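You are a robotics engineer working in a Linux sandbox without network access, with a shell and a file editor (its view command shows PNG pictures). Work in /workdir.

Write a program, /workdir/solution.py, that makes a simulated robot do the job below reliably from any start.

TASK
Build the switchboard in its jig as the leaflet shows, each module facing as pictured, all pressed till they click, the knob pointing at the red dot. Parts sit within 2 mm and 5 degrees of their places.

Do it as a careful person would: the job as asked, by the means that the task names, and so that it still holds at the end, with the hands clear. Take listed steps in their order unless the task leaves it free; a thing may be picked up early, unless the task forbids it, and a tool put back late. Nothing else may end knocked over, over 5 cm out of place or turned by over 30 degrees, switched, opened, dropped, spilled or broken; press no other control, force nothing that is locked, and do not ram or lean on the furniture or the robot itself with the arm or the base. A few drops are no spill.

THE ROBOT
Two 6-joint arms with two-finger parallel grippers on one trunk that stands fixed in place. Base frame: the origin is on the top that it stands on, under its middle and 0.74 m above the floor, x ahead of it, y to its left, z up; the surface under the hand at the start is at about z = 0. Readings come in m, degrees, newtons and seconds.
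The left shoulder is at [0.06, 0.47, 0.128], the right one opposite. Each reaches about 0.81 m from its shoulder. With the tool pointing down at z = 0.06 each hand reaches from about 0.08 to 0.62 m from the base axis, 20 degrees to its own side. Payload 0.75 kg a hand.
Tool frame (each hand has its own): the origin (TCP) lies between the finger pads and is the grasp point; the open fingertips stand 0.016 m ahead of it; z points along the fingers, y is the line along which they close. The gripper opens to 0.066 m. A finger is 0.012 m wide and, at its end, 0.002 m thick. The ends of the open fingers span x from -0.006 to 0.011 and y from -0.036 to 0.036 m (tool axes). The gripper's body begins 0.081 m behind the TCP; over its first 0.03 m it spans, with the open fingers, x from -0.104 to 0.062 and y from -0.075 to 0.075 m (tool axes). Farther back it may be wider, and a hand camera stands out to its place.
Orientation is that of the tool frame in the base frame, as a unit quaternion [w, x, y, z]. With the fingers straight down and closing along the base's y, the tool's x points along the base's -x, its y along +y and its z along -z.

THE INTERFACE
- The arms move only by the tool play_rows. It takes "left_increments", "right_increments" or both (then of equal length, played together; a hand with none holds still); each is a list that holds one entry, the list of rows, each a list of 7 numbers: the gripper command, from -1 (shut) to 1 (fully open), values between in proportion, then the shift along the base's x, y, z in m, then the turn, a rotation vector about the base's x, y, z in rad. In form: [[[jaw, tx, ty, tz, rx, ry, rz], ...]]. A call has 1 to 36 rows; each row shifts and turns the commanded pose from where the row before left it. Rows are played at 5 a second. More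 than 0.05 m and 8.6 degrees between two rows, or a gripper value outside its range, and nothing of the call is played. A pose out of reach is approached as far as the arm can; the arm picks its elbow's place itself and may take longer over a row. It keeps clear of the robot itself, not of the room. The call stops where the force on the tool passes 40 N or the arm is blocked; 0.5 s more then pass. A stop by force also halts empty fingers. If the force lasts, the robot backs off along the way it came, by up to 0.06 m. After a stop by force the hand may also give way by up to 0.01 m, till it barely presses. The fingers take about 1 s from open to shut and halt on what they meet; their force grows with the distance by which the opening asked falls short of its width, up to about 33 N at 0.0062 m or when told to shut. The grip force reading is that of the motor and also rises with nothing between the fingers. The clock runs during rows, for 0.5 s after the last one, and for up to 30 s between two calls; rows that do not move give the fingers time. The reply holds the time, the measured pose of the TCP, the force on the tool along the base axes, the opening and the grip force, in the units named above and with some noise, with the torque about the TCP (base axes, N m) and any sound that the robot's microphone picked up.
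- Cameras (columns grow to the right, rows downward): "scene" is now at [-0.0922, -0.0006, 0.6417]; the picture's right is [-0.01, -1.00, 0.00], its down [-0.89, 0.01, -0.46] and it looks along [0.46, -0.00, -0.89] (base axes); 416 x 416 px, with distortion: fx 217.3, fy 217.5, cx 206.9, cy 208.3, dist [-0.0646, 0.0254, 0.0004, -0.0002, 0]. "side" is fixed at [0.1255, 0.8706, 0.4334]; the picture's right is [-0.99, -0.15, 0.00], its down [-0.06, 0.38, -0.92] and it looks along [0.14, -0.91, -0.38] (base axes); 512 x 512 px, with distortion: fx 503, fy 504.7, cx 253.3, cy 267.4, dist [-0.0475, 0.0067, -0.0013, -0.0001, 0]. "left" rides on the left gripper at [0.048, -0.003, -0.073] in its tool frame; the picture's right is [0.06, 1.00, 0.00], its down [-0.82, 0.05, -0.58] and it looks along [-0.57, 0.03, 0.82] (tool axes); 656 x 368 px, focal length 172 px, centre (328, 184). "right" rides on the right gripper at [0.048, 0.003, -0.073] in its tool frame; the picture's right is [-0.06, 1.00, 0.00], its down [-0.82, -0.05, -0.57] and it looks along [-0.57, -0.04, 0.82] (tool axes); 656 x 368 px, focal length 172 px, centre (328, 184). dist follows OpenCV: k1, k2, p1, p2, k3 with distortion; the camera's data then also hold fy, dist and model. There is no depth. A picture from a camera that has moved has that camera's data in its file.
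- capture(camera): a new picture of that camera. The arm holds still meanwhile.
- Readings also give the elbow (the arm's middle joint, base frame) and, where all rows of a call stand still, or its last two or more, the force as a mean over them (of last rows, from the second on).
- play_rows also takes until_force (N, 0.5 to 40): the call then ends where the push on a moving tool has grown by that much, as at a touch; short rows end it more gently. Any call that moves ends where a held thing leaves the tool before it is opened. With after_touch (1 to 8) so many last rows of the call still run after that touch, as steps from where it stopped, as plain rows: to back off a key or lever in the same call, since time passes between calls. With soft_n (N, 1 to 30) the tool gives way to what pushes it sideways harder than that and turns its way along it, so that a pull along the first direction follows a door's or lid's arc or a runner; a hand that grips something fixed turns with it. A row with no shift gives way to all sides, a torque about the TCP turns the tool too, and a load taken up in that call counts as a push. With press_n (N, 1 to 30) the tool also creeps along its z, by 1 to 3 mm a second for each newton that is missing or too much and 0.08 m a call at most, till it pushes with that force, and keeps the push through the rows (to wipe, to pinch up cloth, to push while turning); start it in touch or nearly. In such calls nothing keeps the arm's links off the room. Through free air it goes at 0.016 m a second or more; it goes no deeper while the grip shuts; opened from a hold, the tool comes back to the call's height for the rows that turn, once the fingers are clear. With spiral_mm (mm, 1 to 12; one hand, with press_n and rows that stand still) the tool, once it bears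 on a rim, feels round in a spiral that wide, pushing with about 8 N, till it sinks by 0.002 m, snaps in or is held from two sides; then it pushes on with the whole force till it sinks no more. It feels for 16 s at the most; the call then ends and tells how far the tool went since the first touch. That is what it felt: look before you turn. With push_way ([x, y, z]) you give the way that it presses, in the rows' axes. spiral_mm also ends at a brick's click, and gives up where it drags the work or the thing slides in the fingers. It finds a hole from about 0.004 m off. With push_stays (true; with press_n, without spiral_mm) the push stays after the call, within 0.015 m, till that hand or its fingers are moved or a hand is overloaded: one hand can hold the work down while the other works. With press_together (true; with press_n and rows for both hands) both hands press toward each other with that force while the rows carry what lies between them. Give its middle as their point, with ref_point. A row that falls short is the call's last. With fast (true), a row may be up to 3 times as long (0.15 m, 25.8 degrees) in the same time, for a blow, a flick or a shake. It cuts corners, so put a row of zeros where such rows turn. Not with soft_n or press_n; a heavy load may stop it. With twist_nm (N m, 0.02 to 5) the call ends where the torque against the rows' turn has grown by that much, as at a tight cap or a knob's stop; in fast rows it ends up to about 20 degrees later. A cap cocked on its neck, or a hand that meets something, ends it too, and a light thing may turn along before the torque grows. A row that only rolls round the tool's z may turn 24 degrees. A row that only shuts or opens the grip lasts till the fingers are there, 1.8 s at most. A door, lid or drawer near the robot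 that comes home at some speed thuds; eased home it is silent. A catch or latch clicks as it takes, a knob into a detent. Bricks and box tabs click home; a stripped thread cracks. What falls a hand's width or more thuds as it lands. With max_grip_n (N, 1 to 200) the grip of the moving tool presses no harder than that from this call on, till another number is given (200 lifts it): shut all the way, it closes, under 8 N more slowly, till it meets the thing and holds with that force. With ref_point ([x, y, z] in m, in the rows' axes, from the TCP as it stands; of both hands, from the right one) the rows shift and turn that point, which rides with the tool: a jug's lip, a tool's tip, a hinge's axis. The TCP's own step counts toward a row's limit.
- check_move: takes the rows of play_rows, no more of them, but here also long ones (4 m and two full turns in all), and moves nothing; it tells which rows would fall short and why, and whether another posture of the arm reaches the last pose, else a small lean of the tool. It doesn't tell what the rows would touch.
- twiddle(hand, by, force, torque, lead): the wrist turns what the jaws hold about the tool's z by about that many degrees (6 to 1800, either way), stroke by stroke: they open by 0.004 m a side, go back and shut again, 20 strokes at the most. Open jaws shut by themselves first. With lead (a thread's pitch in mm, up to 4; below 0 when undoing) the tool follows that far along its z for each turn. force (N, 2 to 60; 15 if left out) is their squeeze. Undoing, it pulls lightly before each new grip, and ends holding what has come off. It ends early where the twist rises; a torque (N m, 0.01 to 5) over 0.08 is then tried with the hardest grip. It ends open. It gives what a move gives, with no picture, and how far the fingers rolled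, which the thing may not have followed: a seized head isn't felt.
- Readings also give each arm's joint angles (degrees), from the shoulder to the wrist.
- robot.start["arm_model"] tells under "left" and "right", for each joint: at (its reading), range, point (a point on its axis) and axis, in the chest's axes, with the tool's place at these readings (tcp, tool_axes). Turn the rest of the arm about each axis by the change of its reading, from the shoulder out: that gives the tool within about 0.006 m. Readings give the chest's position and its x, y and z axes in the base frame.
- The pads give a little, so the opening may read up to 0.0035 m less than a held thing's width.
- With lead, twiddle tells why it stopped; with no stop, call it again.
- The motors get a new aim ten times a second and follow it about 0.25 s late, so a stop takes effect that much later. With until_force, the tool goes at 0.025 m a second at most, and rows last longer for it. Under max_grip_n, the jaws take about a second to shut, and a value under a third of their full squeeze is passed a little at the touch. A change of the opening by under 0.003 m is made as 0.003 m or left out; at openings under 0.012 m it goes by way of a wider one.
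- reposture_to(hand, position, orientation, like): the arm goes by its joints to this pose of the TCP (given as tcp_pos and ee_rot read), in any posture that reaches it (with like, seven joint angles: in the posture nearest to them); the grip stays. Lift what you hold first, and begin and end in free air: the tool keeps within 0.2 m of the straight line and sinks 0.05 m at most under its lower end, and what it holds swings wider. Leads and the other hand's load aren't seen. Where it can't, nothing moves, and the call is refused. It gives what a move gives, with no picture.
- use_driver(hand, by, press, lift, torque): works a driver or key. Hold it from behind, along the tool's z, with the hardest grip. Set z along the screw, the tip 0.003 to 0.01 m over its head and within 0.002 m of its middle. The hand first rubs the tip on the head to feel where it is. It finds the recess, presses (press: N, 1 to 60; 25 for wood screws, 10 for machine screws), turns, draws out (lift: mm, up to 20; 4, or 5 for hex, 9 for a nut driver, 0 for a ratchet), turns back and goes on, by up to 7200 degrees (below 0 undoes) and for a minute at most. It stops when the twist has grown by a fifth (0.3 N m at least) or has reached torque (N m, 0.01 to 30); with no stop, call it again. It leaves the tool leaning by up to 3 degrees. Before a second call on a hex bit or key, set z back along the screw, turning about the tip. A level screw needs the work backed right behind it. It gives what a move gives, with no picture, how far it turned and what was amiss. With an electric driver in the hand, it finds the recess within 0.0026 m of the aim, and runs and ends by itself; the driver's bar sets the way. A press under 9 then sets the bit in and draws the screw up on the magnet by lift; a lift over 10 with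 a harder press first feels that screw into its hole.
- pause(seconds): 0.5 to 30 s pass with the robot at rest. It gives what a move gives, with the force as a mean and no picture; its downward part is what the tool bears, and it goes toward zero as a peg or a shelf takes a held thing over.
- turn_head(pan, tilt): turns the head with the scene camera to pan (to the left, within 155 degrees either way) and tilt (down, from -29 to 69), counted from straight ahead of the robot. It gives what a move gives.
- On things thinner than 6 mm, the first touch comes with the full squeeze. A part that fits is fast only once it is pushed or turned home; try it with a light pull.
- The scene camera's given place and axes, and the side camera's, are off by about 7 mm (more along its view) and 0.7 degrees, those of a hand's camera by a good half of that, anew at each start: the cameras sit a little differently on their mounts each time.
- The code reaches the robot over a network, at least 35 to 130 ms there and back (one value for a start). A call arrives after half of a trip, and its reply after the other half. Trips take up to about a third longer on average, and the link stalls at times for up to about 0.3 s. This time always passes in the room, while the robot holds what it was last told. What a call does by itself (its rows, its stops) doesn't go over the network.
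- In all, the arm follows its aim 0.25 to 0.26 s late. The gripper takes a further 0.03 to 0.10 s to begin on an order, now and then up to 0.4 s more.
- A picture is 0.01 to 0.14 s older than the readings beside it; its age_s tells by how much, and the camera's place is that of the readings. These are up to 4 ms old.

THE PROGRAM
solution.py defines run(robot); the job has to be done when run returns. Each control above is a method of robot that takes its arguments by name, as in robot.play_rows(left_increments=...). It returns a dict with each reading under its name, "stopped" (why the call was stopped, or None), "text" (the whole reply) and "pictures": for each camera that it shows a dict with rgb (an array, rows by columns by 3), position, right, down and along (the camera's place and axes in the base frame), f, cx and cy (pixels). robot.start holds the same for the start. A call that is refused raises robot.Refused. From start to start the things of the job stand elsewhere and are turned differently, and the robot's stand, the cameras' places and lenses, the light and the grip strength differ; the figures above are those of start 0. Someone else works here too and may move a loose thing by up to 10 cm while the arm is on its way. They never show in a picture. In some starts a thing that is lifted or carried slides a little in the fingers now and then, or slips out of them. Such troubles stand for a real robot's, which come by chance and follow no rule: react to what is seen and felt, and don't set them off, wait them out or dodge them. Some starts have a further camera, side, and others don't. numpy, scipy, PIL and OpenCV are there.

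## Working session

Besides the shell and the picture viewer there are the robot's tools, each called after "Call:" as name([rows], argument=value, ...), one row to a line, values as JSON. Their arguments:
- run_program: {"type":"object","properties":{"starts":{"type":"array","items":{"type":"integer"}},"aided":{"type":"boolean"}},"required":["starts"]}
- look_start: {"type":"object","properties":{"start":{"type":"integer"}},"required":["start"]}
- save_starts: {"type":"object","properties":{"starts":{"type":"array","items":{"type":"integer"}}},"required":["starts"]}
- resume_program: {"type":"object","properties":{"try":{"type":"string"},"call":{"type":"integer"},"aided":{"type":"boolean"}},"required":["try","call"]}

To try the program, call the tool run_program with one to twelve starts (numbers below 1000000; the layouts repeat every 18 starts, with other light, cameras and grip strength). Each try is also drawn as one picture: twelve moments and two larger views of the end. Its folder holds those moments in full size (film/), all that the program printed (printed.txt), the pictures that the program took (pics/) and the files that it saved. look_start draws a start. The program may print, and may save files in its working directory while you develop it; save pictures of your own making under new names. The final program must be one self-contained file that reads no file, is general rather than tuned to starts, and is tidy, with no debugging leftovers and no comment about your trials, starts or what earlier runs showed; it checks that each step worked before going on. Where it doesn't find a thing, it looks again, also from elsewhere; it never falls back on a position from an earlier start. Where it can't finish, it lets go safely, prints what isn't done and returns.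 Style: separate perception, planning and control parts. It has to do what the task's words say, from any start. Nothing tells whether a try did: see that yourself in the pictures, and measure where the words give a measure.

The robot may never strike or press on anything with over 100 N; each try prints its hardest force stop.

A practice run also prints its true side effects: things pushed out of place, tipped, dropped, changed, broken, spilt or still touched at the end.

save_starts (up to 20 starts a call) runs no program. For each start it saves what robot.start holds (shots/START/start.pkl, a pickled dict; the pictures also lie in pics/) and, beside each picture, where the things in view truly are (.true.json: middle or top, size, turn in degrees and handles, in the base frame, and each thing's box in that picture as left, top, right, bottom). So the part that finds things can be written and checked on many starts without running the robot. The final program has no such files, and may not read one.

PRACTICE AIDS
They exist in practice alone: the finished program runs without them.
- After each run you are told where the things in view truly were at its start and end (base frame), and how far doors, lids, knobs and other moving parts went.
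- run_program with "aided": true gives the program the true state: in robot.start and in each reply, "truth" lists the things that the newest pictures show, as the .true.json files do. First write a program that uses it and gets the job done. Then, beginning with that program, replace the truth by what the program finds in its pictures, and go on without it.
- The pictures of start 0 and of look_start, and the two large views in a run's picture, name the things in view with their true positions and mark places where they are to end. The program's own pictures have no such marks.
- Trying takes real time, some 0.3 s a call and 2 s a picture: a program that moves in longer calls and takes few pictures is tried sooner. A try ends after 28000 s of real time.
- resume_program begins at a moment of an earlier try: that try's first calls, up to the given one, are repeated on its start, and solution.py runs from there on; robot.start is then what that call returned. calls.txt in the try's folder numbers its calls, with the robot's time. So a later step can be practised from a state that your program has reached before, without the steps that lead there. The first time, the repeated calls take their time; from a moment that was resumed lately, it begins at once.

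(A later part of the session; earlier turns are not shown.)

```bash
cd /workdir && cat src/g1_planning.py
```

```text
# ======================================================================================
# Planning: the room to move in
# ======================================================================================

EASY_REACH, LEAST_STEADY_ELBOW, AMPLE_ROOM = 0.585, 50 * DEG, 40 * MM
DOWN, CAMERA = np.diag([-1.0, 1.0, -1.0]), (46, 0, -84)

# The robot keeps points of its hand (x, y, z) from a point so far under its shoulder, by such a distance.
GUARDS = np.array([(*CAMERA, 0, 145), (0, 75, -50, 60, 108), (0, -75, -50, 60, 108)]) * MM


def hand_balls(opening):
    """Balls (x, y, z, radius) in the tool frame round the fingers, and round the rest of the hand."""
    half = opening / 2 / MM
    finger = [(0.5, 1, 14, 3), (6.5, 1, 14, 3), (-1, 3, 8, 5), (6.5, 3, 8, 5), (-3, 5.5, 0, 7), (7, 5.5, 0, 7),
              (-5, 9, -12, 10), (7, 9, -12, 10), (0, 12, -26, 18)]
    fingers = [(x, side * (half + y), z, radius) for x, y, z, radius in finger for side in (1, -1)]
    body = [(0, side * (half + 18), -50, 25) for side in (1, -1)] + [(0, y, -92, 30) for y in (-55, -20, 20, 55)]
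    body += [(*CAMERA, 26), (-50, 0, -102, 28), (-85, 0, -102, 30), (0, 0, -140, 48), (0, 0, -195, 48)]
    return np.array(fingers) * MM, np.array(body) * MM


def part_balls(shape, frame):
    """Balls that fill a part's box closely enough that no other part fits between them."""
    axes = [np.linspace(-half, half, 2 + int(half / (15 * MM))) for half in shape.half]
    points = np.stack(np.meshgrid(*axes), axis=-1).reshape(-1, 3) + shape.centre
    return np.c_[carry(frame, points), np.full(len(points), 6 * MM)]


def place_balls(frames, balls):
    return balls[:, :3] @ np.swapaxes(frames[:, :3, :3], 1, 2) + frames[:, None, :3, 3]


def gap(centres, radii, prisms):
    """For each row of balls, its least distance from the prisms, up to ample room."""
    gaps = np.full(centres.shape[:2], AMPLE_ROOM)
    radii = np.broadcast_to(radii, gaps.shape)
    for prism in prisms:
        low, high = prism.corners.min(0) - AMPLE_ROOM, prism.corners.max(0) + AMPLE_ROOM
        near = centres[..., 2] - radii < high[2]
        for axis in (0, 1):
            near &= (centres[..., axis] - radii < high[axis]) & (centres[..., axis] + radii > low[axis])
        gaps[near] = np.minimum(gaps[near], prism.distance(centres[near]) - radii[near])
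    return gaps.min(axis=1)


def strain(margins):
    """The cost of coming near the ends of the joints' ranges; infinite beyond them."""
    ease = np.array([3, 8, 8, 8, 8, 8]) * DEG
    return np.where(margins.min(axis=-1) > 0, np.exp(-np.abs(margins) / ease).sum(axis=-1), np.inf)


def unsteadiness(joints):
    """The cost of doing fine work with a nearly straight elbow."""
    return np.exp((LEAST_STEADY_ELBOW - joints[..., 2]) / (8 * DEG))


def obliqueness(tools):
    """The cost of doing fine work with a leaning tool."""
    lean = np.linalg.norm(tools[..., :2, 2], axis=-1)
    return 2.3 * lean + 8 * np.maximum(lean - 0.3, 0)


def row_path(model, corners):
    """Joints, a row apart, through some corners: rounded, and gentle at both ends."""
    fine = np.vstack([np.linspace(a, b, 12, endpoint=False) for a, b in zip(corners, corners[1:])] + [corners[-1]])
    tools = model.tool(fine)
    steps = difference(tools[1:], tools[:-1])
    rows = np.maximum(np.linalg.norm(steps[:, :3], axis=1) / (38 * MM), np.linalg.norm(steps[:, 3:], axis=1) / (7.5 * DEG))
    clock = np.r_[0, np.cumsum(rows)]
    ticks = np.linspace(0, clock[-1], int(clock[-1]) + 2)
    path = np.stack([np.interp(ticks, clock, joint) for joint in fine.T], axis=1)
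    path = np.vstack([path[:1], path, path[-1:], path[-1:]])
    return (path[:-2] + path[1:-1] + path[2:]) / 3


class Room:
    """The room that an arm has among prisms; only its fingers and load may come near the touchable ones."""

    def __init__(self, arm, prisms, touchable=()):
        self.arm, self.prisms, self.touchable = arm, list(prisms), list(touchable)

    def raised(self, tools, rise):
        """Tool poses lifted by so much, and drawn in where they would leave the arm's reach."""
        chain = self.arm.chain
        tools = shifted(tools, np.multiply.outer(rise, Z))
        wrist = tools[..., :3, 3] - chain.hand * tools[..., :3, 2] - chain.shoulder
        level = wrist * (1, 1, 0)
        excess = np.linalg.norm(level, axis=-1) - np.sqrt(np.maximum(EASY_REACH ** 2 - wrist[..., 2] ** 2, 0))
        return shifted(tools, -np.clip(excess, 0, rise)[..., None] * unit(level))

    def clearance(self, joints, opening, load=None):
        """For an array of joints, how far the hand, its load and the forearm stay from everything."""
        tools, shoulder = self.arm.model.tool(joints), self.arm.model.shoulder
        fingers, body = hand_balls(opening)
        fingers = fingers if load is None else np.vstack([fingers, load])
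        upper, fore, _ = self.arm.chain.links(joints)
        forearm = shoulder + upper[:, None] + np.linspace(0.2, 0.8, 4)[:, None] * fore[:, None]
        hand = place_balls(tools, body)
        share = np.clip(np.einsum("nbi,ni->nb", hand - shoulder, upper) / self.arm.chain.upper ** 2, 0, 1)
        from_upper_arm = np.linalg.norm(hand - shoulder - share[..., None] * upper[:, None], axis=2) - 35 * MM
        guarded = place_balls(tools, GUARDS) - shoulder + np.outer(GUARDS[:, 3], Z)
        return np.min([gap(place_balls(tools, fingers), fingers[:, 3], self.prisms),
                       (np.linalg.norm(guarded, axis=2) - GUARDS[:, 4]).min(axis=1),
                       gap(hand, body[:, 3], self.prisms + self.touchable), gap(forearm, 45 * MM, self.prisms),
                       (np.minimum(hand[..., 2], from_upper_arm) - body[:, 3]).min(axis=1)], axis=0)

    def cost(self, tools, opening, margin=0.0):
        """How awkward and how cramped each of an array of tool poses is; infinite if impossible."""
        joints = self.arm.model.joints(tools)
        cost = strain(self.arm.chain.margins(joints))
        for barred in self.arm.barred:
            cost += 3 * np.exp(-np.sum(((joints - barred) / (12 * DEG)) ** 2, axis=-1))
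        possible = np.isfinite(cost)
        if possible.any():
            room = self.clearance(joints[possible], opening) - margin
            cost[possible] += np.where(room > 0, 2 * np.exp(-np.abs(room) / (7 * MM)), np.inf)
        return cost

    def route(self, goal, opening, load=None):
        """The joints, row by row, of a short and clear way to a tool pose; None if there is none."""
        chain, model, ends = self.arm.chain, self.arm.model, np.array([self.arm.tool, goal])
        first, last = self.arm.joints, model.joints(goal)
        least_room = min(2 * MM, self.clearance(np.array([first, last]), opening, load).min() - 2 * MM)
        best, best_cost = None, np.inf
        for height in (0.0, 0.085, 0.12, 0.16, 0.22, 0.3):
            lifted = self.raised(ends, np.maximum(height - ends[:, 2, 3], 0))
            high = model.joints(lifted)
            middle = model.tool(high.mean(axis=0))
            inward = lifted[:, :3, 3].mean(axis=0) - middle[:3, 3]
            outward = unit((middle[:3, 3] - chain.shoulder) * (1, 1, 0))
            for detour in (0 * inward, inward, inward - 0.08 * outward, 0.08 * outward):
                corners = np.array([first, high[0], model.joints(shifted(middle, detour)), high[1], last])
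                corners[1:-1] = np.clip(corners[1:-1], chain.lowest, chain.highest)
                path = row_path(model, corners)
                between = np.vstack([path, (path[1:] + path[:-1]) / 2])
                tools = model.tool(between)
                low = np.vstack([hand_balls(opening)[0]] + ([] if load is None else [load]))
                over_table = (place_balls(tools, low)[..., 2] - low[:, 3]).min(axis=1)
                room = np.minimum(self.clearance(between, opening, load), over_table)
                cost = len(path) + 12 * np.sum(np.exp(-np.minimum(room, AMPLE_ROOM) / (7 * MM)))
                if room.min() > least_room and cost < best_cost:
                    best, best_cost = path, cost
            if best is not None and best_cost < 1.3 * len(best):
                break
        return best


def look_pose(rooms, place):
    """The arm and tool pose from which a place on the table is best seen; None if it cannot be."""
    leans = [0 * X] + [spin(2, way * DEG) @ X * lean * DEG for lean in (15, 30, 45) for way in range(0, 360, 45)]
    rotations = (turn(leans)[:, None] @ spin(2, np.arange(0, 360, 30) * DEG) @ DOWN).reshape(-1, 3, 3)
    distances = np.repeat([0.07, 0.1, 0.14], len(rotations))
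    tools = pose(place, np.tile(rotations, (3, 1, 1))) @ pose(-0.025 * X - np.outer(distances, Z))
    poorness = 12 * distances + 1.3 * np.linalg.norm(tools[:, :2, 2], axis=1)
    best, best_cost = None, np.inf
    for room in rooms:
        arm = room.arm
        travel = np.abs(arm.model.joints(tools) - arm.joints).max(axis=1)
        cost = room.cost(tools, FULL_OPENING, 5 * MM) + poorness + 0.15 * travel + 0.4 * arm.parked
        if cost.min() < best_cost:
            best, best_cost = (arm, tools[cost.argmin()]), cost.min()
    return best


def calibration_poses(room, jig):
    """Tool poses, as unlike each other as may be, from which an arm's camera sees the jig."""
    heading = spin(2, np.arctan2(*(jig[:3, 3] - room.arm.chain.shoulder)[1::-1]))
    poses = []
    for out, aside, height, yaw, roll, pitch in (
            (-0.05, 0, 0.15, 0, 0, 0), (-0.08, 0, 0.13, 0, 0, -25), (-0.06, 0.04, 0.13, 0, -25, 0),
            (-0.03, 0.03, 0.11, 80, 0, 0), (-0.06, -0.04, 0.13, -30, 25, 0), (-0.04, -0.03, 0.12, -80, 0, 0),
            (-0.01, 0, 0.10, -150, 0, -10)):
        rotation = heading @ turn(np.array([roll, pitch, 0]) * DEG) @ spin(2, yaw * DEG) @ DOWN
        options = np.array([pose(jig[:3, 3] + heading @ (out - back, aside, height + up) + ahead * X, rotation)
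                            for ahead in (0, 0.04, 0.08) for back, up in ((0, 0), (0.03, 0), (0.06, 0), (0.03, 0.04), (0.1, 0.02))])
        poses.extend(options[room.cost(options, FULL_OPENING, 20 * MM) < 1.5][:1])
    return poses


# ======================================================================================
# Planning: how to hold each part, and the moves that take it to its seat
# ======================================================================================

STANDOFF, LIFT, CARRYING_HEIGHT = 60 * MM, 40 * MM, 85 * MM
REGRASP_COST = 1.2
SEAT_TURNS = {"pilot": (0, np.pi), "plate": (0, np.pi)}


class Grasp:
    """A tool pose in a part's frame, and the turns of the part in its seat for which it will do.

    In a rough grasp the part's pose is not well known, so it can only be put down and looked at again.
    """

    def __init__(self, tool, width, opening, seat_turns=(), rough=False):
        self.tool, self.width, self.opening, self.seat_turns, self.rough = tool, width, opening, seat_turns, rough

    def as_taken(self, tool):
        """This grasp when made with the tool at another pose: the fingers square and centre the part."""
        pinch = self.tool @ PINCH
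        slip = difference(inverse(pinch) @ tool @ PINCH, np.eye(4)) * (1, 0, 1, 0, 1, 0)
        return Grasp(pinch @ moved(np.eye(4), slip) @ inverse(PINCH), self.width, self.opening, self.seat_turns, self.rough)


def pinches(point, closing, leans, width, opening, seat_turns=()):
    """Grasps with the fingertips by a point (mm), closing along y as turned by closing, leaning about that line."""
    grasps = []
    for lean in leans:
        for flip in (0, np.pi):
            rotation = closing @ spin(1, lean * DEG) @ spin(2, flip) @ DOWN
            tool = pose(np.multiply(point, MM) + 1.5 * MM * rotation[:, 2], rotation) @ inverse(PINCH)
            grasps.append(Grasp(tool, width * MM, opening * MM, seat_turns if abs(lean) < 40 else ()))
    return grasps


@cache
def grasps_for(kind):
    along_x, along_y, along_z = spin(2, np.pi / 2), np.eye(3), spin(0, np.pi / 2)
    slight = (0, 15, -15)
    steep = tuple(side * lean for lean in (31, 38, 46, 53, 60, 88, 128, 140) for side in (1, -1)) + (180,)
    slanted = (0, 20, -20, 35, -35, 50, -50)
    if kind == "grid":
        end, rail = (GRID_SIZE[0] - 8 * PITCH + DIVIDER) / 2, (GRID_SIZE[1] - SLOT_DEPTH) / 2
        by_dividers = pinches((-PITCH / 2, 0, 4.5), along_x, slight + slanted[3:], PITCH + DIVIDER, 44, (0,))
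        seeing_past_it = [grasp for grasp in by_dividers if abs(carry(grasp.tool, np.multiply(CAMERA, MM))[1]) > 30 * MM]
        return (seeing_past_it
                + [grasp for x in span(GRID_SIZE[0] - end) for grasp in pinches((x, 0, 4.5), along_x, slanted, end, 30)]
                + [grasp for y in span(GRID_SIZE[1] - rail) for grasp in pinches((PITCH, y, 4.5), along_y, slanted, rail, 36)])
    if kind == "plate":
        end, rail = np.subtract(PLATE_SIZE[:2], PLATE_WINDOW) / 2
        return ([grasp for x, seat_turn in ((8, 0), (-8, np.pi)) for y in span(PLATE_SIZE[1] - rail)
                 for grasp in pinches((x, y, 6.8), along_y, slight + (25, -25) + slanted[3:], rail, 40, (seat_turn,))]
                + [grasp for x in span(PLATE_SIZE[0] - end) for grasp in pinches((x, 0, 4.5), along_x, slanted, end, 36)])
    if kind == "knob":
        return ([grasp for yaw in np.arange(0, 180, 30) * DEG
                 for grasp in pinches((0, 0, 7.0), spin(2, yaw), slight + slanted[3:], KNOB_WIDTH, 45, (0,))]
                + pinches((0, 0, KNOB_HEIGHT / 2), along_y, steep, KNOB_WIDTH, 45))
    width, seat_turns = NARROW if kind in NARROW_KINDS else WIDE, SEAT_TURNS.get(kind, (0,))
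    grasps = (pinches((0, 0, 24.5), along_y, slight, MODULE_LENGTH, 58, seat_turns)
              + pinches((0, 0, 22.5), along_y, steep, MODULE_LENGTH, 58, seat_turns)
              + pinches((0, 0, 22.5), along_x, slight + steep, width, width + 13))
    endways = [side * 90 + lean for side in (1, -1) for lean in slanted]
    return grasps + (pinches((0, 0, 16.2), along_z, endways, 32.4, 48) if width == NARROW else [])


def rough_grasps(part):
    """Grasps for a small part that are askew to the planned ones, each with a cost for being so."""
    for grasp in grasps_for(part.kind):
        pinch = part.frame @ grasp.tool @ PINCH
        for skew, roll in product((0, 14, -14, 28, -28), (0, 12, -12)):
            askew = moved(pinch, np.r_[0, 0, 0, skew * DEG * Z]) @ pose(rotation=spin(0, roll * DEG))
            across = 2 * np.abs(carry(inverse(askew) @ part.frame, part.shape.corners)[:, 1]).max()
            opening = min(across + 12 * MM, FULL_OPENING)
            if askew[2, 2] < -0.4 and opening > across + 5 * MM and askew[2, 3] > abs(askew[2, 1]) * opening / 2 + 3 * MM:
                tool = inverse(part.frame) @ askew @ inverse(PINCH)
                yield Grasp(tool, grasp.width, opening, rough=True), abs(skew) / 40 + abs(roll) / 20


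def grasp_as_held(kind, tool):
    """The grasp for a tool pose seen in a part's frame; it will not do for seating if far from all planned ones."""
    grasps = grasps_for(kind)
    slips = [difference(tool @ PINCH, grasp.tool @ PINCH) / np.repeat([5 * MM, 16 * DEG], 3) for grasp in grasps]
    nearest = int(np.argmin(np.linalg.norm(slips, axis=1)))
    planned = grasps[nearest]
    return Grasp(tool, planned.width, planned.opening, planned.seat_turns if length(slips[nearest]) < 1.2 else ())


class MovePlanner:
    """Finds the cheapest chain of moves from where a part is to its seat, by way of free places."""

    def __init__(self, bench, part, seat):
        self.bench, self.part, self.seat = bench, part, seat
        self.rooms = [bench.room(arm, part) for arm in bench.arms]
        self.choices = [(room, grasp) for room in self.rooms for grasp in grasps_for(part.kind)]

    def first_grasp(self):
        """The arm and the grasp to pick the part up with, or None."""
        rooms = {room: self.bench.room(room.arm, self.part, at_board=self.bench.on_board(self.part)) for room in self.rooms}
        picking = np.array([self._handling(rooms[room], grasp, self.part.frame[None])[0] for room, grasp in self.choices])
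        for choice, _ in self._search(picking):
            return choice[0].arm, choice[1]
        options = [(self._handling(room, grasp, self.part.frame[None])[0] + extra, room.arm, grasp)
                   for grasp, extra in rough_grasps(self.part) for room in rooms.values()]
        cost, arm, grasp = min(options, key=lambda option: option[0], default=(np.inf, None, None))
        return (arm, grasp) if np.isfinite(cost) else None

    def destination(self, arm, grasp):
        """Where an arm should take the part that it holds so: the seat, a resting pose, or None."""
        self.choices.append((self.bench.room(arm, self.part), grasp))
        picking = np.r_[np.full(len(self.choices) - 1, np.inf), 0]
        found = [target for _, target in self._search(picking)]
        self.choices.pop()
        return found[0] if found else None

    def resting_pose(self, arm, grasp):
        """A handy pose in which an arm can put the part that it holds so back on the same side, or None."""
        frames, detours = self._stops([rest_of(self.part.frame)], 90)
        cost = self._handling(self.bench.room(arm, self.part), grasp, frames) + detours
        cost += np.min([np.minimum(self._handling(*choice, frames), 10) for choice in self.choices], axis=0)
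        return frames[cost.argmin()] if np.isfinite(cost).any() else None

    def _search(self, picking):
        """The best first choice and its target, in a list that is empty if there is none."""
        seating, seats = zip(*(self._seating(room.arm, grasp) for room, grasp in self.choices))
        best, best_cost = [], np.inf
        stages = (((), 0, REGRASP_COST + 0.3), (("upright",), 45, 2 * REGRASP_COST + 1.0),
                  (("upright", "left side", "right side"), 70, np.inf))
        for rests, count, good_enough in stages:
            to_go, targets = np.array(seating), list(seats)
            if rests:
                frames, detours = self._stops(rests if self.part.shape.radius < 0.05 else rests[:1], count)
                useful = np.isfinite(np.minimum(picking, seating)) | (len(rests) > 1)
                handling = np.array([self._handling(*choice, frames) if wanted else np.full(len(frames), np.inf)
                                     for choice, wanted in zip(self.choices, useful)])
                for _ in range(3 if len(frames) else 0):
                    by_stop = handling + detours + REGRASP_COST + (handling + to_go[:, None]).min(axis=0)
                    for index in np.flatnonzero(by_stop.min(axis=1) < to_go):
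                        to_go[index], targets[index] = by_stop[index].min(), frames[by_stop[index].argmin()]
            index = np.argmin(picking + to_go)
            if picking[index] + to_go[index] < best_cost:
                best, best_cost = [(self.choices[index], targets[index])], picking[index] + to_go[index]
            if best_cost < good_enough:
                break
        return best

    def _stops(self, rests, count):
        """Resting poses at the free places that are least out of the way, and the cost of each detour."""
        places, prisms = self.bench.places, self.rooms[0].prisms
        free = gap(places[:, None] + 0.02 * Z, min(self.part.shape.half[:2]) + 30 * MM, prisms) > 0
        detours = (np.linalg.norm(places - self.seat[:3, 3], axis=1)
                   + 0.5 * np.linalg.norm(places - self.part.frame[:3, 3], axis=1))
        yaws = np.arange(0, 360, 30) * DEG
        chosen = np.flatnonzero(free)[np.argsort(detours[free])[:count]]
        frames = np.array([resting(self.part.kind, rest, places[index], yaws) for index in chosen for rest in rests])
        frames, balls = frames.reshape(-1, 4, 4), part_balls(self.part.shape, np.eye(4))
        clear = gap(place_balls(frames, balls), balls[:, 3], prisms) > 15 * MM
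        return frames[clear], np.repeat(detours[chosen], len(rests) * len(yaws))[clear]

    @staticmethod
    def _handling(room, grasp, frames):
        """The cost of picking up or putting down a part at each of these poses."""
        tools = frames @ grasp.tool
        cost = np.where(tools[:, 2, 2] < -np.cos(62 * DEG), 0.25 * (1 + tools[:, 2, 2]), np.inf)
        for share, poses in ((0.6, tools), (0.2, tools @ pose(-STANDOFF * Z)), (0.2, room.raised(tools, LIFT))):
            possible = np.isfinite(cost)
            if possible.any():
                cost[possible] += share * room.cost(poses[possible], grasp.opening)
        return cost

    def _seating(self, arm, grasp):
        """The cost of seating the part with a grasp, and the part's pose in its seat."""
        options = [(np.inf, None)]
        for seat_turn in grasp.seat_turns:
            room, seat = self.bench.room(arm, self.part, at_board=True), self.seat @ flat_pose(0, 0, 0, seat_turn)
            tool = seat @ grasp.tool
            above = room.cost(room.raised(tool, CARRYING_HEIGHT - seat[2, 3])[None], grasp.opening)[0]
            if np.isfinite(above):
                entering = ENTRIES[self.part.kind].best_way(room, seat, grasp)[0]
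                options.append((0.3 * above + 0.7 * entering + obliqueness(tool), seat))
        return min(options, key=lambda option: option[0])


# ======================================================================================
# Planning: the order of the job, and how each part is led into its seat
# ======================================================================================

GRID_TOP = RAIL_TOP + GRID_SIZE[2]
MODULE_SEAT = GRID_TOP - BODY_HEIGHT
STEPS = [("grid", 0.0, RAIL_TOP), ("pilot", -3.5 * PITCH, MODULE_SEAT), ("rocker", -2.5 * PITCH, MODULE_SEAT),
         ("rocker", -1.5 * PITCH, MODULE_SEAT), ("rocker", -0.5 * PITCH, MODULE_SEAT),
         ("regulator", PITCH, MODULE_SEAT), ("outlet", 3 * PITCH, MODULE_SEAT), ("plate", 0.0, GRID_TOP),
         ("knob", PITCH, MODULE_SEAT + MODULE_HEIGHT + 0.5)]


class Entry:
    """A way into a seat, one corner first: that corner dips in well clear, slides home and guides the rest.

    Each key gives, in mm, how far the corner is clear in x and in y and how deep under the rim it is,
    and what share of the rise the opposite edges still have in x and in y. The first keys lie in free air.
    """

    FREE_KEYS = 4

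    def __init__(self, size, rim, least_depth, rise, keys, sides=(1, -1), is_window=False, scatter=1.2):
        self.size, self.rim, self.rise, self.is_window = np.array(size), rim, np.array(rise), is_window
        self.least_depth = least_depth
        self.aim_offsets = MM * np.array([(0, 0, 0), (0, 0, -1.5), (scatter, 0, -1), (-scatter, 0, -1),
                                          (0, scatter, 0), (0, -scatter, 0)])
        steps = list(keys[:self.FREE_KEYS])
        for key in keys[self.FREE_KEYS:]:
            change = np.abs(np.subtract(key, steps[-1])) * np.r_[1, 1, 0.7, rise]
            steps.extend(np.linspace(steps[-1], key, int(change.max() / 1.3) + 2)[1:])
        self.ways = {corner: np.array([self._pose(np.array(key), np.array(corner)) for key in steps])
                     for corner in product(sides, (1, -1))}

    def _pose(self, key, corner):
        slope = key[3:] * self.rise / self.size * corner
        rotation, low = turn([-slope[1], slope[0], 0]), np.r_[self.size / 2 * corner, 0]
        clear = key[:2] * corner * (1 if self.is_window else -1)
        return pose((low + np.r_[clear, self.rim - key[2]] - rotation @ low) * MM, rotation)

    def has_entered(self, frame):
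        """Whether a part at this pose in its seat's frame is in line with the seat and under its rim."""
        offset = difference(frame, np.eye(4))
        return length(offset[:2]) < 3.5 * MM and length(offset[3:]) < 10 * DEG and offset[2] < (self.rim - self.least_depth) * MM

    def best_way(self, room, seat, grasp):
        """The cost of the least awkward way in, and the part's poses along it in its seat's frame.

        A part held to one side goes in with its other side first.
        """
        ways = [way for (_, side), way in self.ways.items() if side * (grasp.tool @ PINCH)[1, 3] < 20 * MM]
        tools = seat @ np.array([[way[0], way[len(way) // 3 + 1], np.eye(4)] for way in ways]) @ grasp.tool
        cost = room.cost(tools.reshape(-1, 4, 4), grasp.opening).reshape(len(ways), -1).mean(axis=1)
        cost += unsteadiness(room.arm.model.joints(tools)).max(axis=1)
        return cost.min(), ways[cost.argmin()]


# Where a module slides, its tilt changes too, so that the wrist makes that move and not the stiff shoulder.
MODULE_KEYS = [(-1, 3.5, -29, 0.9, 1), (-1, 3.5, -18, 0.9, 1), (-1, 3.5, -11, 0.9, 1), (-1, 3.5, -5.5, 0.9, 1),
               (3.3, 3.5, -2.5, 1, 1), (3.3, 3.5, 2.8, 1, 1), (-3, -3, 3.3, 0.82, 0.75),
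               (-3, -3, 7.5, 0.35, 0.35), (-1.5, -1.5, 9.5, 0, 0), (0, 0, 12, 0, 0)]
FRAME_KEYS = [(2, 2.5, -24, 1, 1), (2, 2.5, -14, 1, 1), (2, 2.5, -8, 1, 1), (2, 2.5, -3, 1, 1),
              (2, 2.5, 4, 1, 1), (-2.7, 2.5, 4, 0.4, 1), (-2.7, 2.5, 4.5, 0, 1),
              (-1, -2.7, 4.5, 0, 0.8), (-0.5, -1.5, 5.5, 0, 0), (0, 0, 6, 0, 0)]
KNOB_KEYS = [(0, 0, depth, 0, 0) for depth in (-22, -13, -9, -6, 5)]
ENTRIES = {
    "grid": Entry(GRID_SIZE[:2], STOP_TOP - RAIL_TOP, 2.0, (7, 8), FRAME_KEYS),
    "plate": Entry(PLATE_WINDOW, MODULE_SEAT + MODULE_HEIGHT - GRID_TOP, 1.0, (7, 7), FRAME_KEYS, is_window=True),
    "knob": Entry((5.6, 5.6), SHAFT_TOP - MODULE_HEIGHT - 0.5, 2.3, (0, 0), KNOB_KEYS, is_window=True, scatter=0.5),
    **{kind: Entry((width - 2 * CAP_OVERHANG, BODY_LENGTH), GRID_TOP - MODULE_SEAT, 5.0, (rise, 5), MODULE_KEYS, sides)
       for kind, width, rise, sides in (("pilot", NARROW, 3.5, (1, -1)), ("rocker", NARROW, 3.5, (1,)),
                                        ("regulator", WIDE, 5, (1,)), ("outlet", WIDE, 5, (1,)))},
}

# The opening of the fingertips that press a part home, and the height at which they meet it, in mm.
# A rocker is pressed over its pivot, where it does not rock.
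PRESSES = {"pilot": (4, 32.2), "rocker": (4, 32.4), "regulator": (31, MODULE_HEIGHT), "outlet": (4, MODULE_HEIGHT),
           "plate": (64, PLATE_SIZE[2]), "knob": (4, KNOB_HEIGHT)}


def lies_in(part, seat):
    """Whether a part that is not held has sunk into a seat with all its corners."""
    shifts = carry(inverse(seat) @ part.frame, part.shape.corners) - part.shape.corners
    return np.abs(shifts[:, :2]).max() < 4.5 * MM and shifts[:, 2].max() < 0.65 * ENTRIES[part.kind].rim * MM


def press_pose(rooms, kind, seat):
    """The arm, its tool pose and its opening for pressing a part home; None if no arm can."""
    opening, height = np.multiply(PRESSES[kind], MM)
    leans = np.repeat([0, 15, -15, 32, -32], 2) * DEG
    rotations = spin(1, leans) @ spin(2, np.tile([0, np.pi], 5)) @ DOWN
    lowest_corners = pose(np.outer(np.sign(rotations[:, 2, 0].round(3)), 4.9 * MM * X))
    tools = seat @ pose(height * Z, rotations) @ lowest_corners @ inverse(PINCH)
    best, best_cost = None, np.inf
    for room in rooms:
        joints = room.arm.model.joints(tools)
        cost = (room.cost(tools, opening) + room.cost(room.raised(tools, LIFT), opening) + unsteadiness(joints)
                + obliqueness(tools) + 0.15 * np.abs(joints - room.arm.joints).max(axis=1) + 0.4 * room.arm.parked)
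        if cost.min() < best_cost:
            best, best_cost = (room.arm, tools[cost.argmin()], opening), cost.min()
    return best
```

```bash
cd /workdir && cat src/f_chain.py src/g2_bench.py src/h_arm.py
```

```text
# ======================================================================================
# Kinematics: the arms as drawn, and as the hand cameras show them to be
# ======================================================================================

def spin(axis, angles):
    """Rotation matrices about the x, y or z axis (0, 1, 2) for an array of angles."""
    angles = np.asarray(angles, float)
    i, j = (axis + 1) % 3, (axis + 2) % 3
    matrices = np.zeros(angles.shape + (3, 3))
    matrices[..., axis, axis] = 1
    matrices[..., i, i] = matrices[..., j, j] = np.cos(angles)
    matrices[..., j, i], matrices[..., i, j] = np.sin(angles), -np.sin(angles)
    return matrices


class Chain:
    """One arm. Its joints: heading, shoulder, elbow, forearm roll, wrist pitch and wrist roll."""

    def __init__(self, start, side):
        model = start["arm_model"][side]
        points = np.array(model["point"] + [model["tcp"]]) + start["chest position"]
        self.shoulder = points[1]
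        self.upper, self.fore, self.hand = (length(points[j] - points[i]) for i, j in ((1, 3), (3, 5), (5, 7)))
        outward, inward = 62, 75.6
        self.lowest = np.array([-(inward if side == "left" else outward), -175, 23, -110, 20, -167]) * DEG
        self.highest = np.array([outward if side == "left" else inward, -13, 158, 110, 119, 167]) * DEG

    def margins(self, joints):
        """How far each joint is from the nearer end of its range; negative beyond it."""
        return np.minimum(joints - self.lowest, self.highest - joints)

    def links(self, joints):
        """The upper arm and the forearm as vectors, and the tool's rotation, for arrays of joints."""
        q = np.moveaxis(joints, -1, 0)
        upper = spin(2, q[0]) @ spin(1, q[1])
        fore = upper @ spin(1, q[2])
        tool = fore @ spin(0, q[3]) @ spin(1, q[4]) @ spin(0, q[5]) @ spin(1, np.pi / 2)
        return self.upper * upper[..., 0], self.fore * fore[..., 0], tool

    def forward(self, joints):
        upper, fore, tool = self.links(joints)
        return pose(self.shoulder + upper + fore + self.hand * tool[..., 2], tool)

    def solve(self, frames):
        """The joints for tool poses, elbow up; a pose out of reach gives a straight elbow."""
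        wrist = frames[..., :3, 3] - self.hand * frames[..., :3, 2] - self.shoulder
        heading = np.arctan2(wrist[..., 1], wrist[..., 0])
        out, up = np.hypot(wrist[..., 0], wrist[..., 1]), wrist[..., 2]
        cosine = (out ** 2 + up ** 2 - self.upper ** 2 - self.fore ** 2) / (2 * self.upper * self.fore)
        elbow = np.arccos(np.clip(cosine, -1, 1))
        shoulder = -np.arctan2(up, out) - np.arctan2(self.fore * np.sin(elbow), self.upper + self.fore * np.cos(elbow))
        rest = spin(1, -shoulder - elbow) @ spin(2, -heading) @ frames[..., :3, :3] @ spin(1, -np.pi / 2)
        return np.stack([heading, shoulder, elbow, np.arctan2(rest[..., 1, 0], -rest[..., 2, 0]),
                         np.arccos(np.clip(rest[..., 0, 0], -1, 1)),
                         np.arctan2(rest[..., 0, 1], rest[..., 0, 2])], axis=-1)

    def tip_slopes(self, joints):
        """How the fingertips shift and turn with each joint."""
        return difference(self.forward(joints + 1e-5 * np.eye(6)) @ PINCH, self.forward(joints) @ PINCH) / 1e-5

    def loads(self, joints):
        """The torque of the arm's weight about each joint, as a share of the most it can be."""
        q = np.moveaxis(joints, -1, 0)
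        slope = q[1] + q[2]
        hand = np.cos(slope) * np.cos(q[4]) - np.sin(slope) * np.sin(q[4]) * np.cos(q[3])
        elbow = 0.85 * np.cos(slope) + 0.15 * hand
        pitch = np.cos(slope) * np.cos(q[4]) * np.cos(q[3]) - np.sin(slope) * np.sin(q[4])
        roll = -np.cos(slope) * np.sin(q[4]) * np.sin(q[3])
        return np.stack([0 * slope, 0.58 * np.cos(q[1]) + 0.42 * elbow, elbow, roll, pitch, 0 * slope], axis=-1)


class ArmModel:
    """Turns an arm's readings into the true pose of its tool, learning from what its camera sees."""

    DOUBT = np.r_[np.full(6, 3 * DEG), np.full(4, 2 * DEG), np.full(6, 8 * MM), np.full(2, 0.5 * DEG)]

    def __init__(self, chain):
        self.chain = chain
        self.errors = np.zeros(len(self.DOUBT))
        self.sightings = []

    @property
    def shoulder(self):
        return self.chain.shoulder + self._parts(self.errors)[2]

    def _parts(self, errors):
        """Zero errors of the joints, their bending under load, the base's and the tool's offset."""
        return errors[:6], np.r_[0, errors[6:10], 0], errors[10:13], pose(errors[13:16], turn([*errors[16:], 0]))

    def tool(self, joints, errors=None):
        zero, bending, base, tip = self._parts(self.errors if errors is None else errors)
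        return pose(base) @ self.chain.forward(joints + zero + bending * self.chain.loads(joints)) @ tip

    def joints(self, tools):
        zero, bending, base, tip = self._parts(self.errors)
        joints = self.chain.solve(pose(-base) @ tools @ inverse(tip)) - zero
        return joints - bending * self.chain.loads(joints - bending * self.chain.loads(joints))

    def learn(self, joints, in_tool, expected, doubt):
        """Takes in that a thing seen at in_tool should stand at expected, within a covariance."""
        self.sightings.append((joints, in_tool, expected, np.linalg.inv(np.linalg.cholesky(doubt))))
        joints, in_tool, expected, whitening = (np.array(column) for column in zip(*self.sightings))

        def misfit(errors):
            return np.einsum("nij,nj->ni", whitening, difference(self.tool(joints, errors) @ in_tool, expected))

        for _ in range(3):
            now = misfit(self.errors)
            trust = np.repeat(1 / (1 + np.sum(now ** 2, axis=1) / 25), 6)
            slopes = np.array([(misfit(self.errors + 1e-3 * step) - now).ravel() / 1e-3
                               for step in np.diag(self.DOUBT)])
            pull = (slopes * trust) @ now.ravel() + self.errors / self.DOUBT
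            self.errors -= self.DOUBT * np.linalg.solve((slopes * trust) @ slopes.T + np.eye(len(pull)), pull)
# ======================================================================================
# Planning: what is known of the bench
# ======================================================================================

class Speck:
    """A place where a thing of one of some kinds may lie."""

    def __init__(self, place, kinds, score):
        self.middle, self.kinds, self.score = place * (1, 1, 0), kinds, score

    @property
    def hull(self):
        return disc(self.middle[:2] / MM, 70, (0, 38), "white", 8)


class Bench:
    """The fixtures, the jig with what is fitted in it, the loose parts, and the specks not yet looked at."""

    POST = [disc((0, 0), 116, (0, 55), "dark", 8), beam((0, 0, 0.03), (-0.25, 0, 0.55), 70)]
    ARM_BASE = [disc((0, 0), width, (0, height), "dark", 8).placed(flat_pose(0, 0, 0, np.pi / 8))
                for width, height in ((210, 10), (145, 85), (115, 165))] + [box((-220, 0), span(150), (0, 65), "dark")]

    def __init__(self, arms):
        self.arms, self.leaflet = arms, []
        self.jig, self.board_shape, self.board_prisms = None, SHAPES["jig"], []
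        self.places = np.zeros((0, 3))
        self.loose, self.fitted, self.specks = [], [], []

    @property
    def fixtures(self):
        """The leaflet, and the robot's own post and bases where the arms have found them to be."""
        offset = np.mean([arm.model.shoulder - arm.chain.shoulder for arm in self.arms], axis=0) * (1, 1, 0)
        return (self.leaflet + [prism.placed(pose(offset)) for prism in self.POST]
                + [prism.placed(pose(arm.model.shoulder * (1, 1, 0))) for arm in self.arms for prism in self.ARM_BASE])

    def set_jig(self, jig, leaflet):
        """Takes the jig with its y axis towards the leaflet, which is the way the board is read."""
        away = carry(inverse(jig.frame), leaflet[:3, 3])[1] < 0
        self.jig = Part("jig", jig.frame @ flat_pose(0, 0, 0, np.pi * away))
        width = span(LEAFLET_SIZE[0] + 20)
        self.leaflet = [Prism(rectangle(width, (-5, 200)), rectangle(width, (140, 170)), (0, 275), "white", frame=leaflet)]
        self.board_prisms = [box(span(JIG_SIZE[0]), span(JIG_SIZE[1]), (0, JIG_SIZE[2]), "wood", frame=self.jig.frame),
                             box(span(232), span(96), (0, STOP_TOP), "wood", frame=self.jig.frame)]

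    def add_loose(self, part, marks_read):
        """Takes in a small part; with its marks unread, it is taken for a lookalike that is missing."""
        missing = self.missing()
        if not marks_read and part.kind not in missing:
            part.kind = next((kind for kind, _ in lookalikes(part.kind) if kind in missing), part.kind)
        self.loose.append(part)
        self.specks = [speck for speck in self.specks if length((speck.middle - part.middle)[:2]) > 0.03]

    def add_fitted(self, part, seat):
        self.loose.remove(part)
        self.fitted.append(Part(part.kind, seat))
        self.board_prisms.append(self.fitted[-1].hull)
        to_jig = inverse(self.jig.frame)
        self.board_shape = Shape([prism.placed(to_jig @ each.frame)
                                  for each in [self.jig] + self.fitted for prism in each.shape.prisms], 3.0)
        x, y, z = np.abs(self.board_shape.points.T) / MM
        in_dark_channel = (x < 106) & (y < 24) & (z < GRID_TOP - 1)
        self.board_shape.keep_edges(~in_dark_channel)

    def forget(self, part):
        """Gives up a part's pose, keeping its place as the first to look at."""
        if part in self.loose:
            self.loose.remove(part)
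            self.specks.append(Speck(part.middle, MODULE_KINDS if part.kind in MODULE_KINDS else (part.kind,), 2.0))

    def missing(self):
        """The kinds of which not all parts are accounted for."""
        known = [part.kind for part in self.loose + self.fitted]
        wanted = [step[0] for step in STEPS]
        return {kind for kind in wanted if known.count(kind) < wanted.count(kind)}

    def clicks_owed(self):
        """How many latches, of the fitted parts and of the next one, are not heard to hold. The grid has none."""
        return len(self.fitted) - sum(arm.clicks - arm.pops for arm in self.arms)

    def on_board(self, part):
        return self.jig.hull.distance(part.middle * (1, 1, 0) + 0.01 * Z) < 0

    def solids(self, without=None):
        """Shapes and poses of the known things, as a camera would see them."""
        return [part.solid for part in [self.jig] + self.fitted + self.loose if part is not without]

    def cover(self):
        """Prisms round everything known."""
        return (self.fixtures + self.board_prisms + [part.hull for part in self.loose]
                + [prism for arm in self.arms if arm.parked for prism in arm.prisms()])

    def room(self, arm, without=None, at_board=False):
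        missing = self.missing()
        parts = [part for part in self.loose if part is not without]
        board = self.board_prisms + [part.hull for part in parts if self.on_board(part)]
        things = ([part for part in parts if not self.on_board(part)]
                  + [speck for speck in self.specks if speck.score > 0.3 and missing & set(speck.kinds)])
        prisms = (self.fixtures + [thing.hull for thing in things]
                  + [prism for other in self.arms if other is not arm and other.parked for prism in other.prisms()])
        return Room(arm, prisms, board) if at_board else Room(arm, prisms + board)
# ======================================================================================
# Control: moving an arm whose joints are soft and have friction
# ======================================================================================

MOST_ROWS, LONGEST_ROW, WIDEST_ROW = 36, 48 * MM, 8.4 * DEG


class Mishap(Exception):
    """Something went otherwise than planned; the step can be tried again."""


class Shortfall(Mishap):
    """An arm came only near to the pose that it was sent to."""


class Unfinished(Exception):
    """The job cannot go on."""


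class Arm:
    """Aims each motor beyond its goal by the joint's sag and play, and corrects by the readings."""

    SAG = np.array([0, -1.75, -0.62, -0.35, -0.25, 0]) * DEG
    PLAY = np.array([0.13, 0.62, 0.30, 0.15, 0.17, 0.15]) * DEG
    PLAY_UNDER_LOAD = np.array([0, 0.68, 0, 0, 0, 0]) * DEG
    GIVE_PER_TORQUE = np.array([0.25, 0.25, 0.2, 0.5, 0.45, 2.5]) * DEG

    def __init__(self, robot, side):
        self.robot, self.side = robot, side
        self.chain = Chain(robot.start, side)
        self.model = ArmModel(self.chain)
        self.jaw, self.parked = FULL_OPENING, False
        self.clicks, self.pops = 0, 0
        self.part, self.grasp, self.barred = None, None, []
        self._read(robot.start)
        drawn = robot.start["arm_model"][side]
        axes = Rotation.from_matrix(np.transpose(drawn["tool_axes"])).as_matrix()
        self.stated_mount = inverse(pose(robot.start[side + "_tcp_pos"], axes)) @ View(robot.start["pictures"][side]).frame
        self.mount = self.stated_mount
        self._settle(np.zeros(6))

    @property
    def tool(self):
        """The true pose of the tool."""
        return self.model.tool(self.joints)

    @property
    def has_hold(self):
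        """Whether the fingers are still kept apart by the part that they took."""
        return self.part is not None and self.opening > self.grasp.width - 7 * MM

    def prisms(self):
        """The arm as it stands, for the other arm to avoid."""
        upper, fore, _ = self.chain.links(self.joints)
        elbow = self.chain.shoulder + upper
        return [beam(self.chain.shoulder, elbow, 75), beam(elbow, elbow + fore, 75),
                box((-104, 66), span(160), (-240, FINGER_TIP), "finger", frame=self.tool)]

    def _read(self, reply):
        w, x, y, z = reply[self.side + "_ee_rot"]
        self.joints = self.chain.solve(pose(reply[self.side + "_tcp_pos"], Rotation.from_quat([x, y, z, w]).as_matrix()))
        self.opening, self.clock = reply[self.side + "_grip_width"], reply["clock"]
        self.force = np.array(reply.get(self.side + "_mean force", reply[self.side + "_force"]))
        self.torque = np.array(reply[self.side + "_wrist_torque"])

    def _play(self, joints):
        return self.PLAY + self.PLAY_UNDER_LOAD * np.abs(self.chain.loads(joints))

    def _lead(self, joints, slack):
        """How far the motors must aim beyond the joints, with the slack (-1 to 1) taken up."""
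        return self.SAG * self.chain.loads(joints) + slack * self._play(joints)

    def _settle(self, slack):
        """Takes the motors' aim to be the one that holds the arm where it is read to stand."""
        self.slack, self.aim = slack, self.joints + self._lead(self.joints, slack)

    def _feel_slack(self):
        self.slack = np.clip((self.aim - self.joints - self._lead(self.joints, 0)) / self._play(self.joints), -1, 1)

    def _send(self, aims, rest):
        """Plays the rows that take the motors through these aims, then so many rows of rest."""
        frames = [self.chain.forward(self.aim)]
        for frame in self.chain.forward(np.reshape(aims, (-1, 6))):
            frames.extend(straight_path(frames[-1], frame, LONGEST_ROW, WIDEST_ROW))
        frames = np.array(frames + frames[-1:] * rest)
        jaw = 2 * self.jaw / FULL_OPENING - 1
        rows = [[jaw, *step] for step in difference(frames[1:], frames[:-1]).tolist()]
        for first in range(0, len(rows), MOST_ROWS):
            try:
                reply = self.robot.play_rows(**{self.side + "_increments": [rows[first:first + MOST_ROWS]]})
            except self.robot.Refused as refusal:
                raise Mishap(f"the {self.side} arm's move was refused") from refusal
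            self._read(reply)
            heard = str(reply.get("heard"))
            self.clicks += max(heard.count("snap"), heard.count("click"))
            self.pops += heard.count("pop")
            if reply["stopped"] or (len(aims) and "out of reach" in reply["text"]):
                self._settle(np.zeros(6))
                if reply["stopped"]:
                    raise Mishap(f"the {self.side} arm was stopped")
                raise Shortfall(f"the {self.side} arm fell short")
        self.aim = self.chain.solve(frames[-1])

    def follow_joints(self, path, rest=0, free=True):
        """Takes the joints along a path, a row for each entry. A goal in free air that is not reached is barred."""
        aims, previous, slack = [], self.joints, self.slack
        for joints in path:
            step = joints - previous
            slack = slack + np.minimum(np.abs(step) / (0.4 * self.PLAY), 1) * (np.sign(step) - slack)
            aims.append(joints + self._lead(joints, slack))
            previous = joints
        try:
            self._send(aims, rest)
        except Mishap:
            if free and (self.part is None or self.has_hold):
                self.barred.append(path[-1])
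            raise
        if free:
            self._settle(slack)
        else:
            self._feel_slack()

    def follow(self, path, rest=0, free=True):
        """Takes the tool through some poses, slowly enough that no joint is set swinging."""
        corners, rows = np.vstack([self.joints, self.model.joints(np.array(path))]), []
        for start, end in zip(corners, corners[1:]):
            rows.extend(np.linspace(start, end, int(np.abs(end - start).max() / (6.1 * DEG)) + 2)[1:])
        self.follow_joints(rows, rest, free)

    def go(self, target, stride, rest=0, free=True):
        self.follow(straight_path(self.tool, target, stride), rest=rest, free=free)

    def nudge(self, target):
        """Takes the fingertips a short way by shoulder and wrist, since the other joints' play leads them astray."""
        moving, matched = [1, 3, 4, 5], [0, 1, 2, 5]
        wanted = difference(target @ PINCH, self.tool @ PINCH)[matched]
        joints = self.joints.copy()
        joints[moving] += np.linalg.solve(self.chain.tip_slopes(joints)[moving][:, matched].T, wanted)
        self.follow_joints([joints], free=False)

    def bear(self, target, forces):
        """Aims beyond a pose, joint by joint, so that the fingertips bear down with these forces in turn."""
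        joints = self.model.joints(target)
        levers = -self.chain.tip_slopes(joints)[:, 2]
        self.follow_joints(joints + np.outer(forces, levers * self.GIVE_PER_TORQUE), free=False)

    def set_jaw(self, opening):
        """Opens or shuts the fingers, again if a stop halts them."""
        self.jaw = float(np.clip(opening, 0, FULL_OPENING))
        for _ in range(3):
            with suppress(Mishap):
                self._send([], rest=1)
                return self._feel_slack()
        raise Mishap(f"the {self.side} fingers are blocked")

    def capture(self):
        return self.robot.capture(camera=self.side)["pictures"][self.side]

    def view(self, picture):
        view = View(picture, self.tool @ self.mount)
        hide_fingers(view, self.tool, self.opening)
        return view

    def look(self):
        return self.view(self.capture())
```

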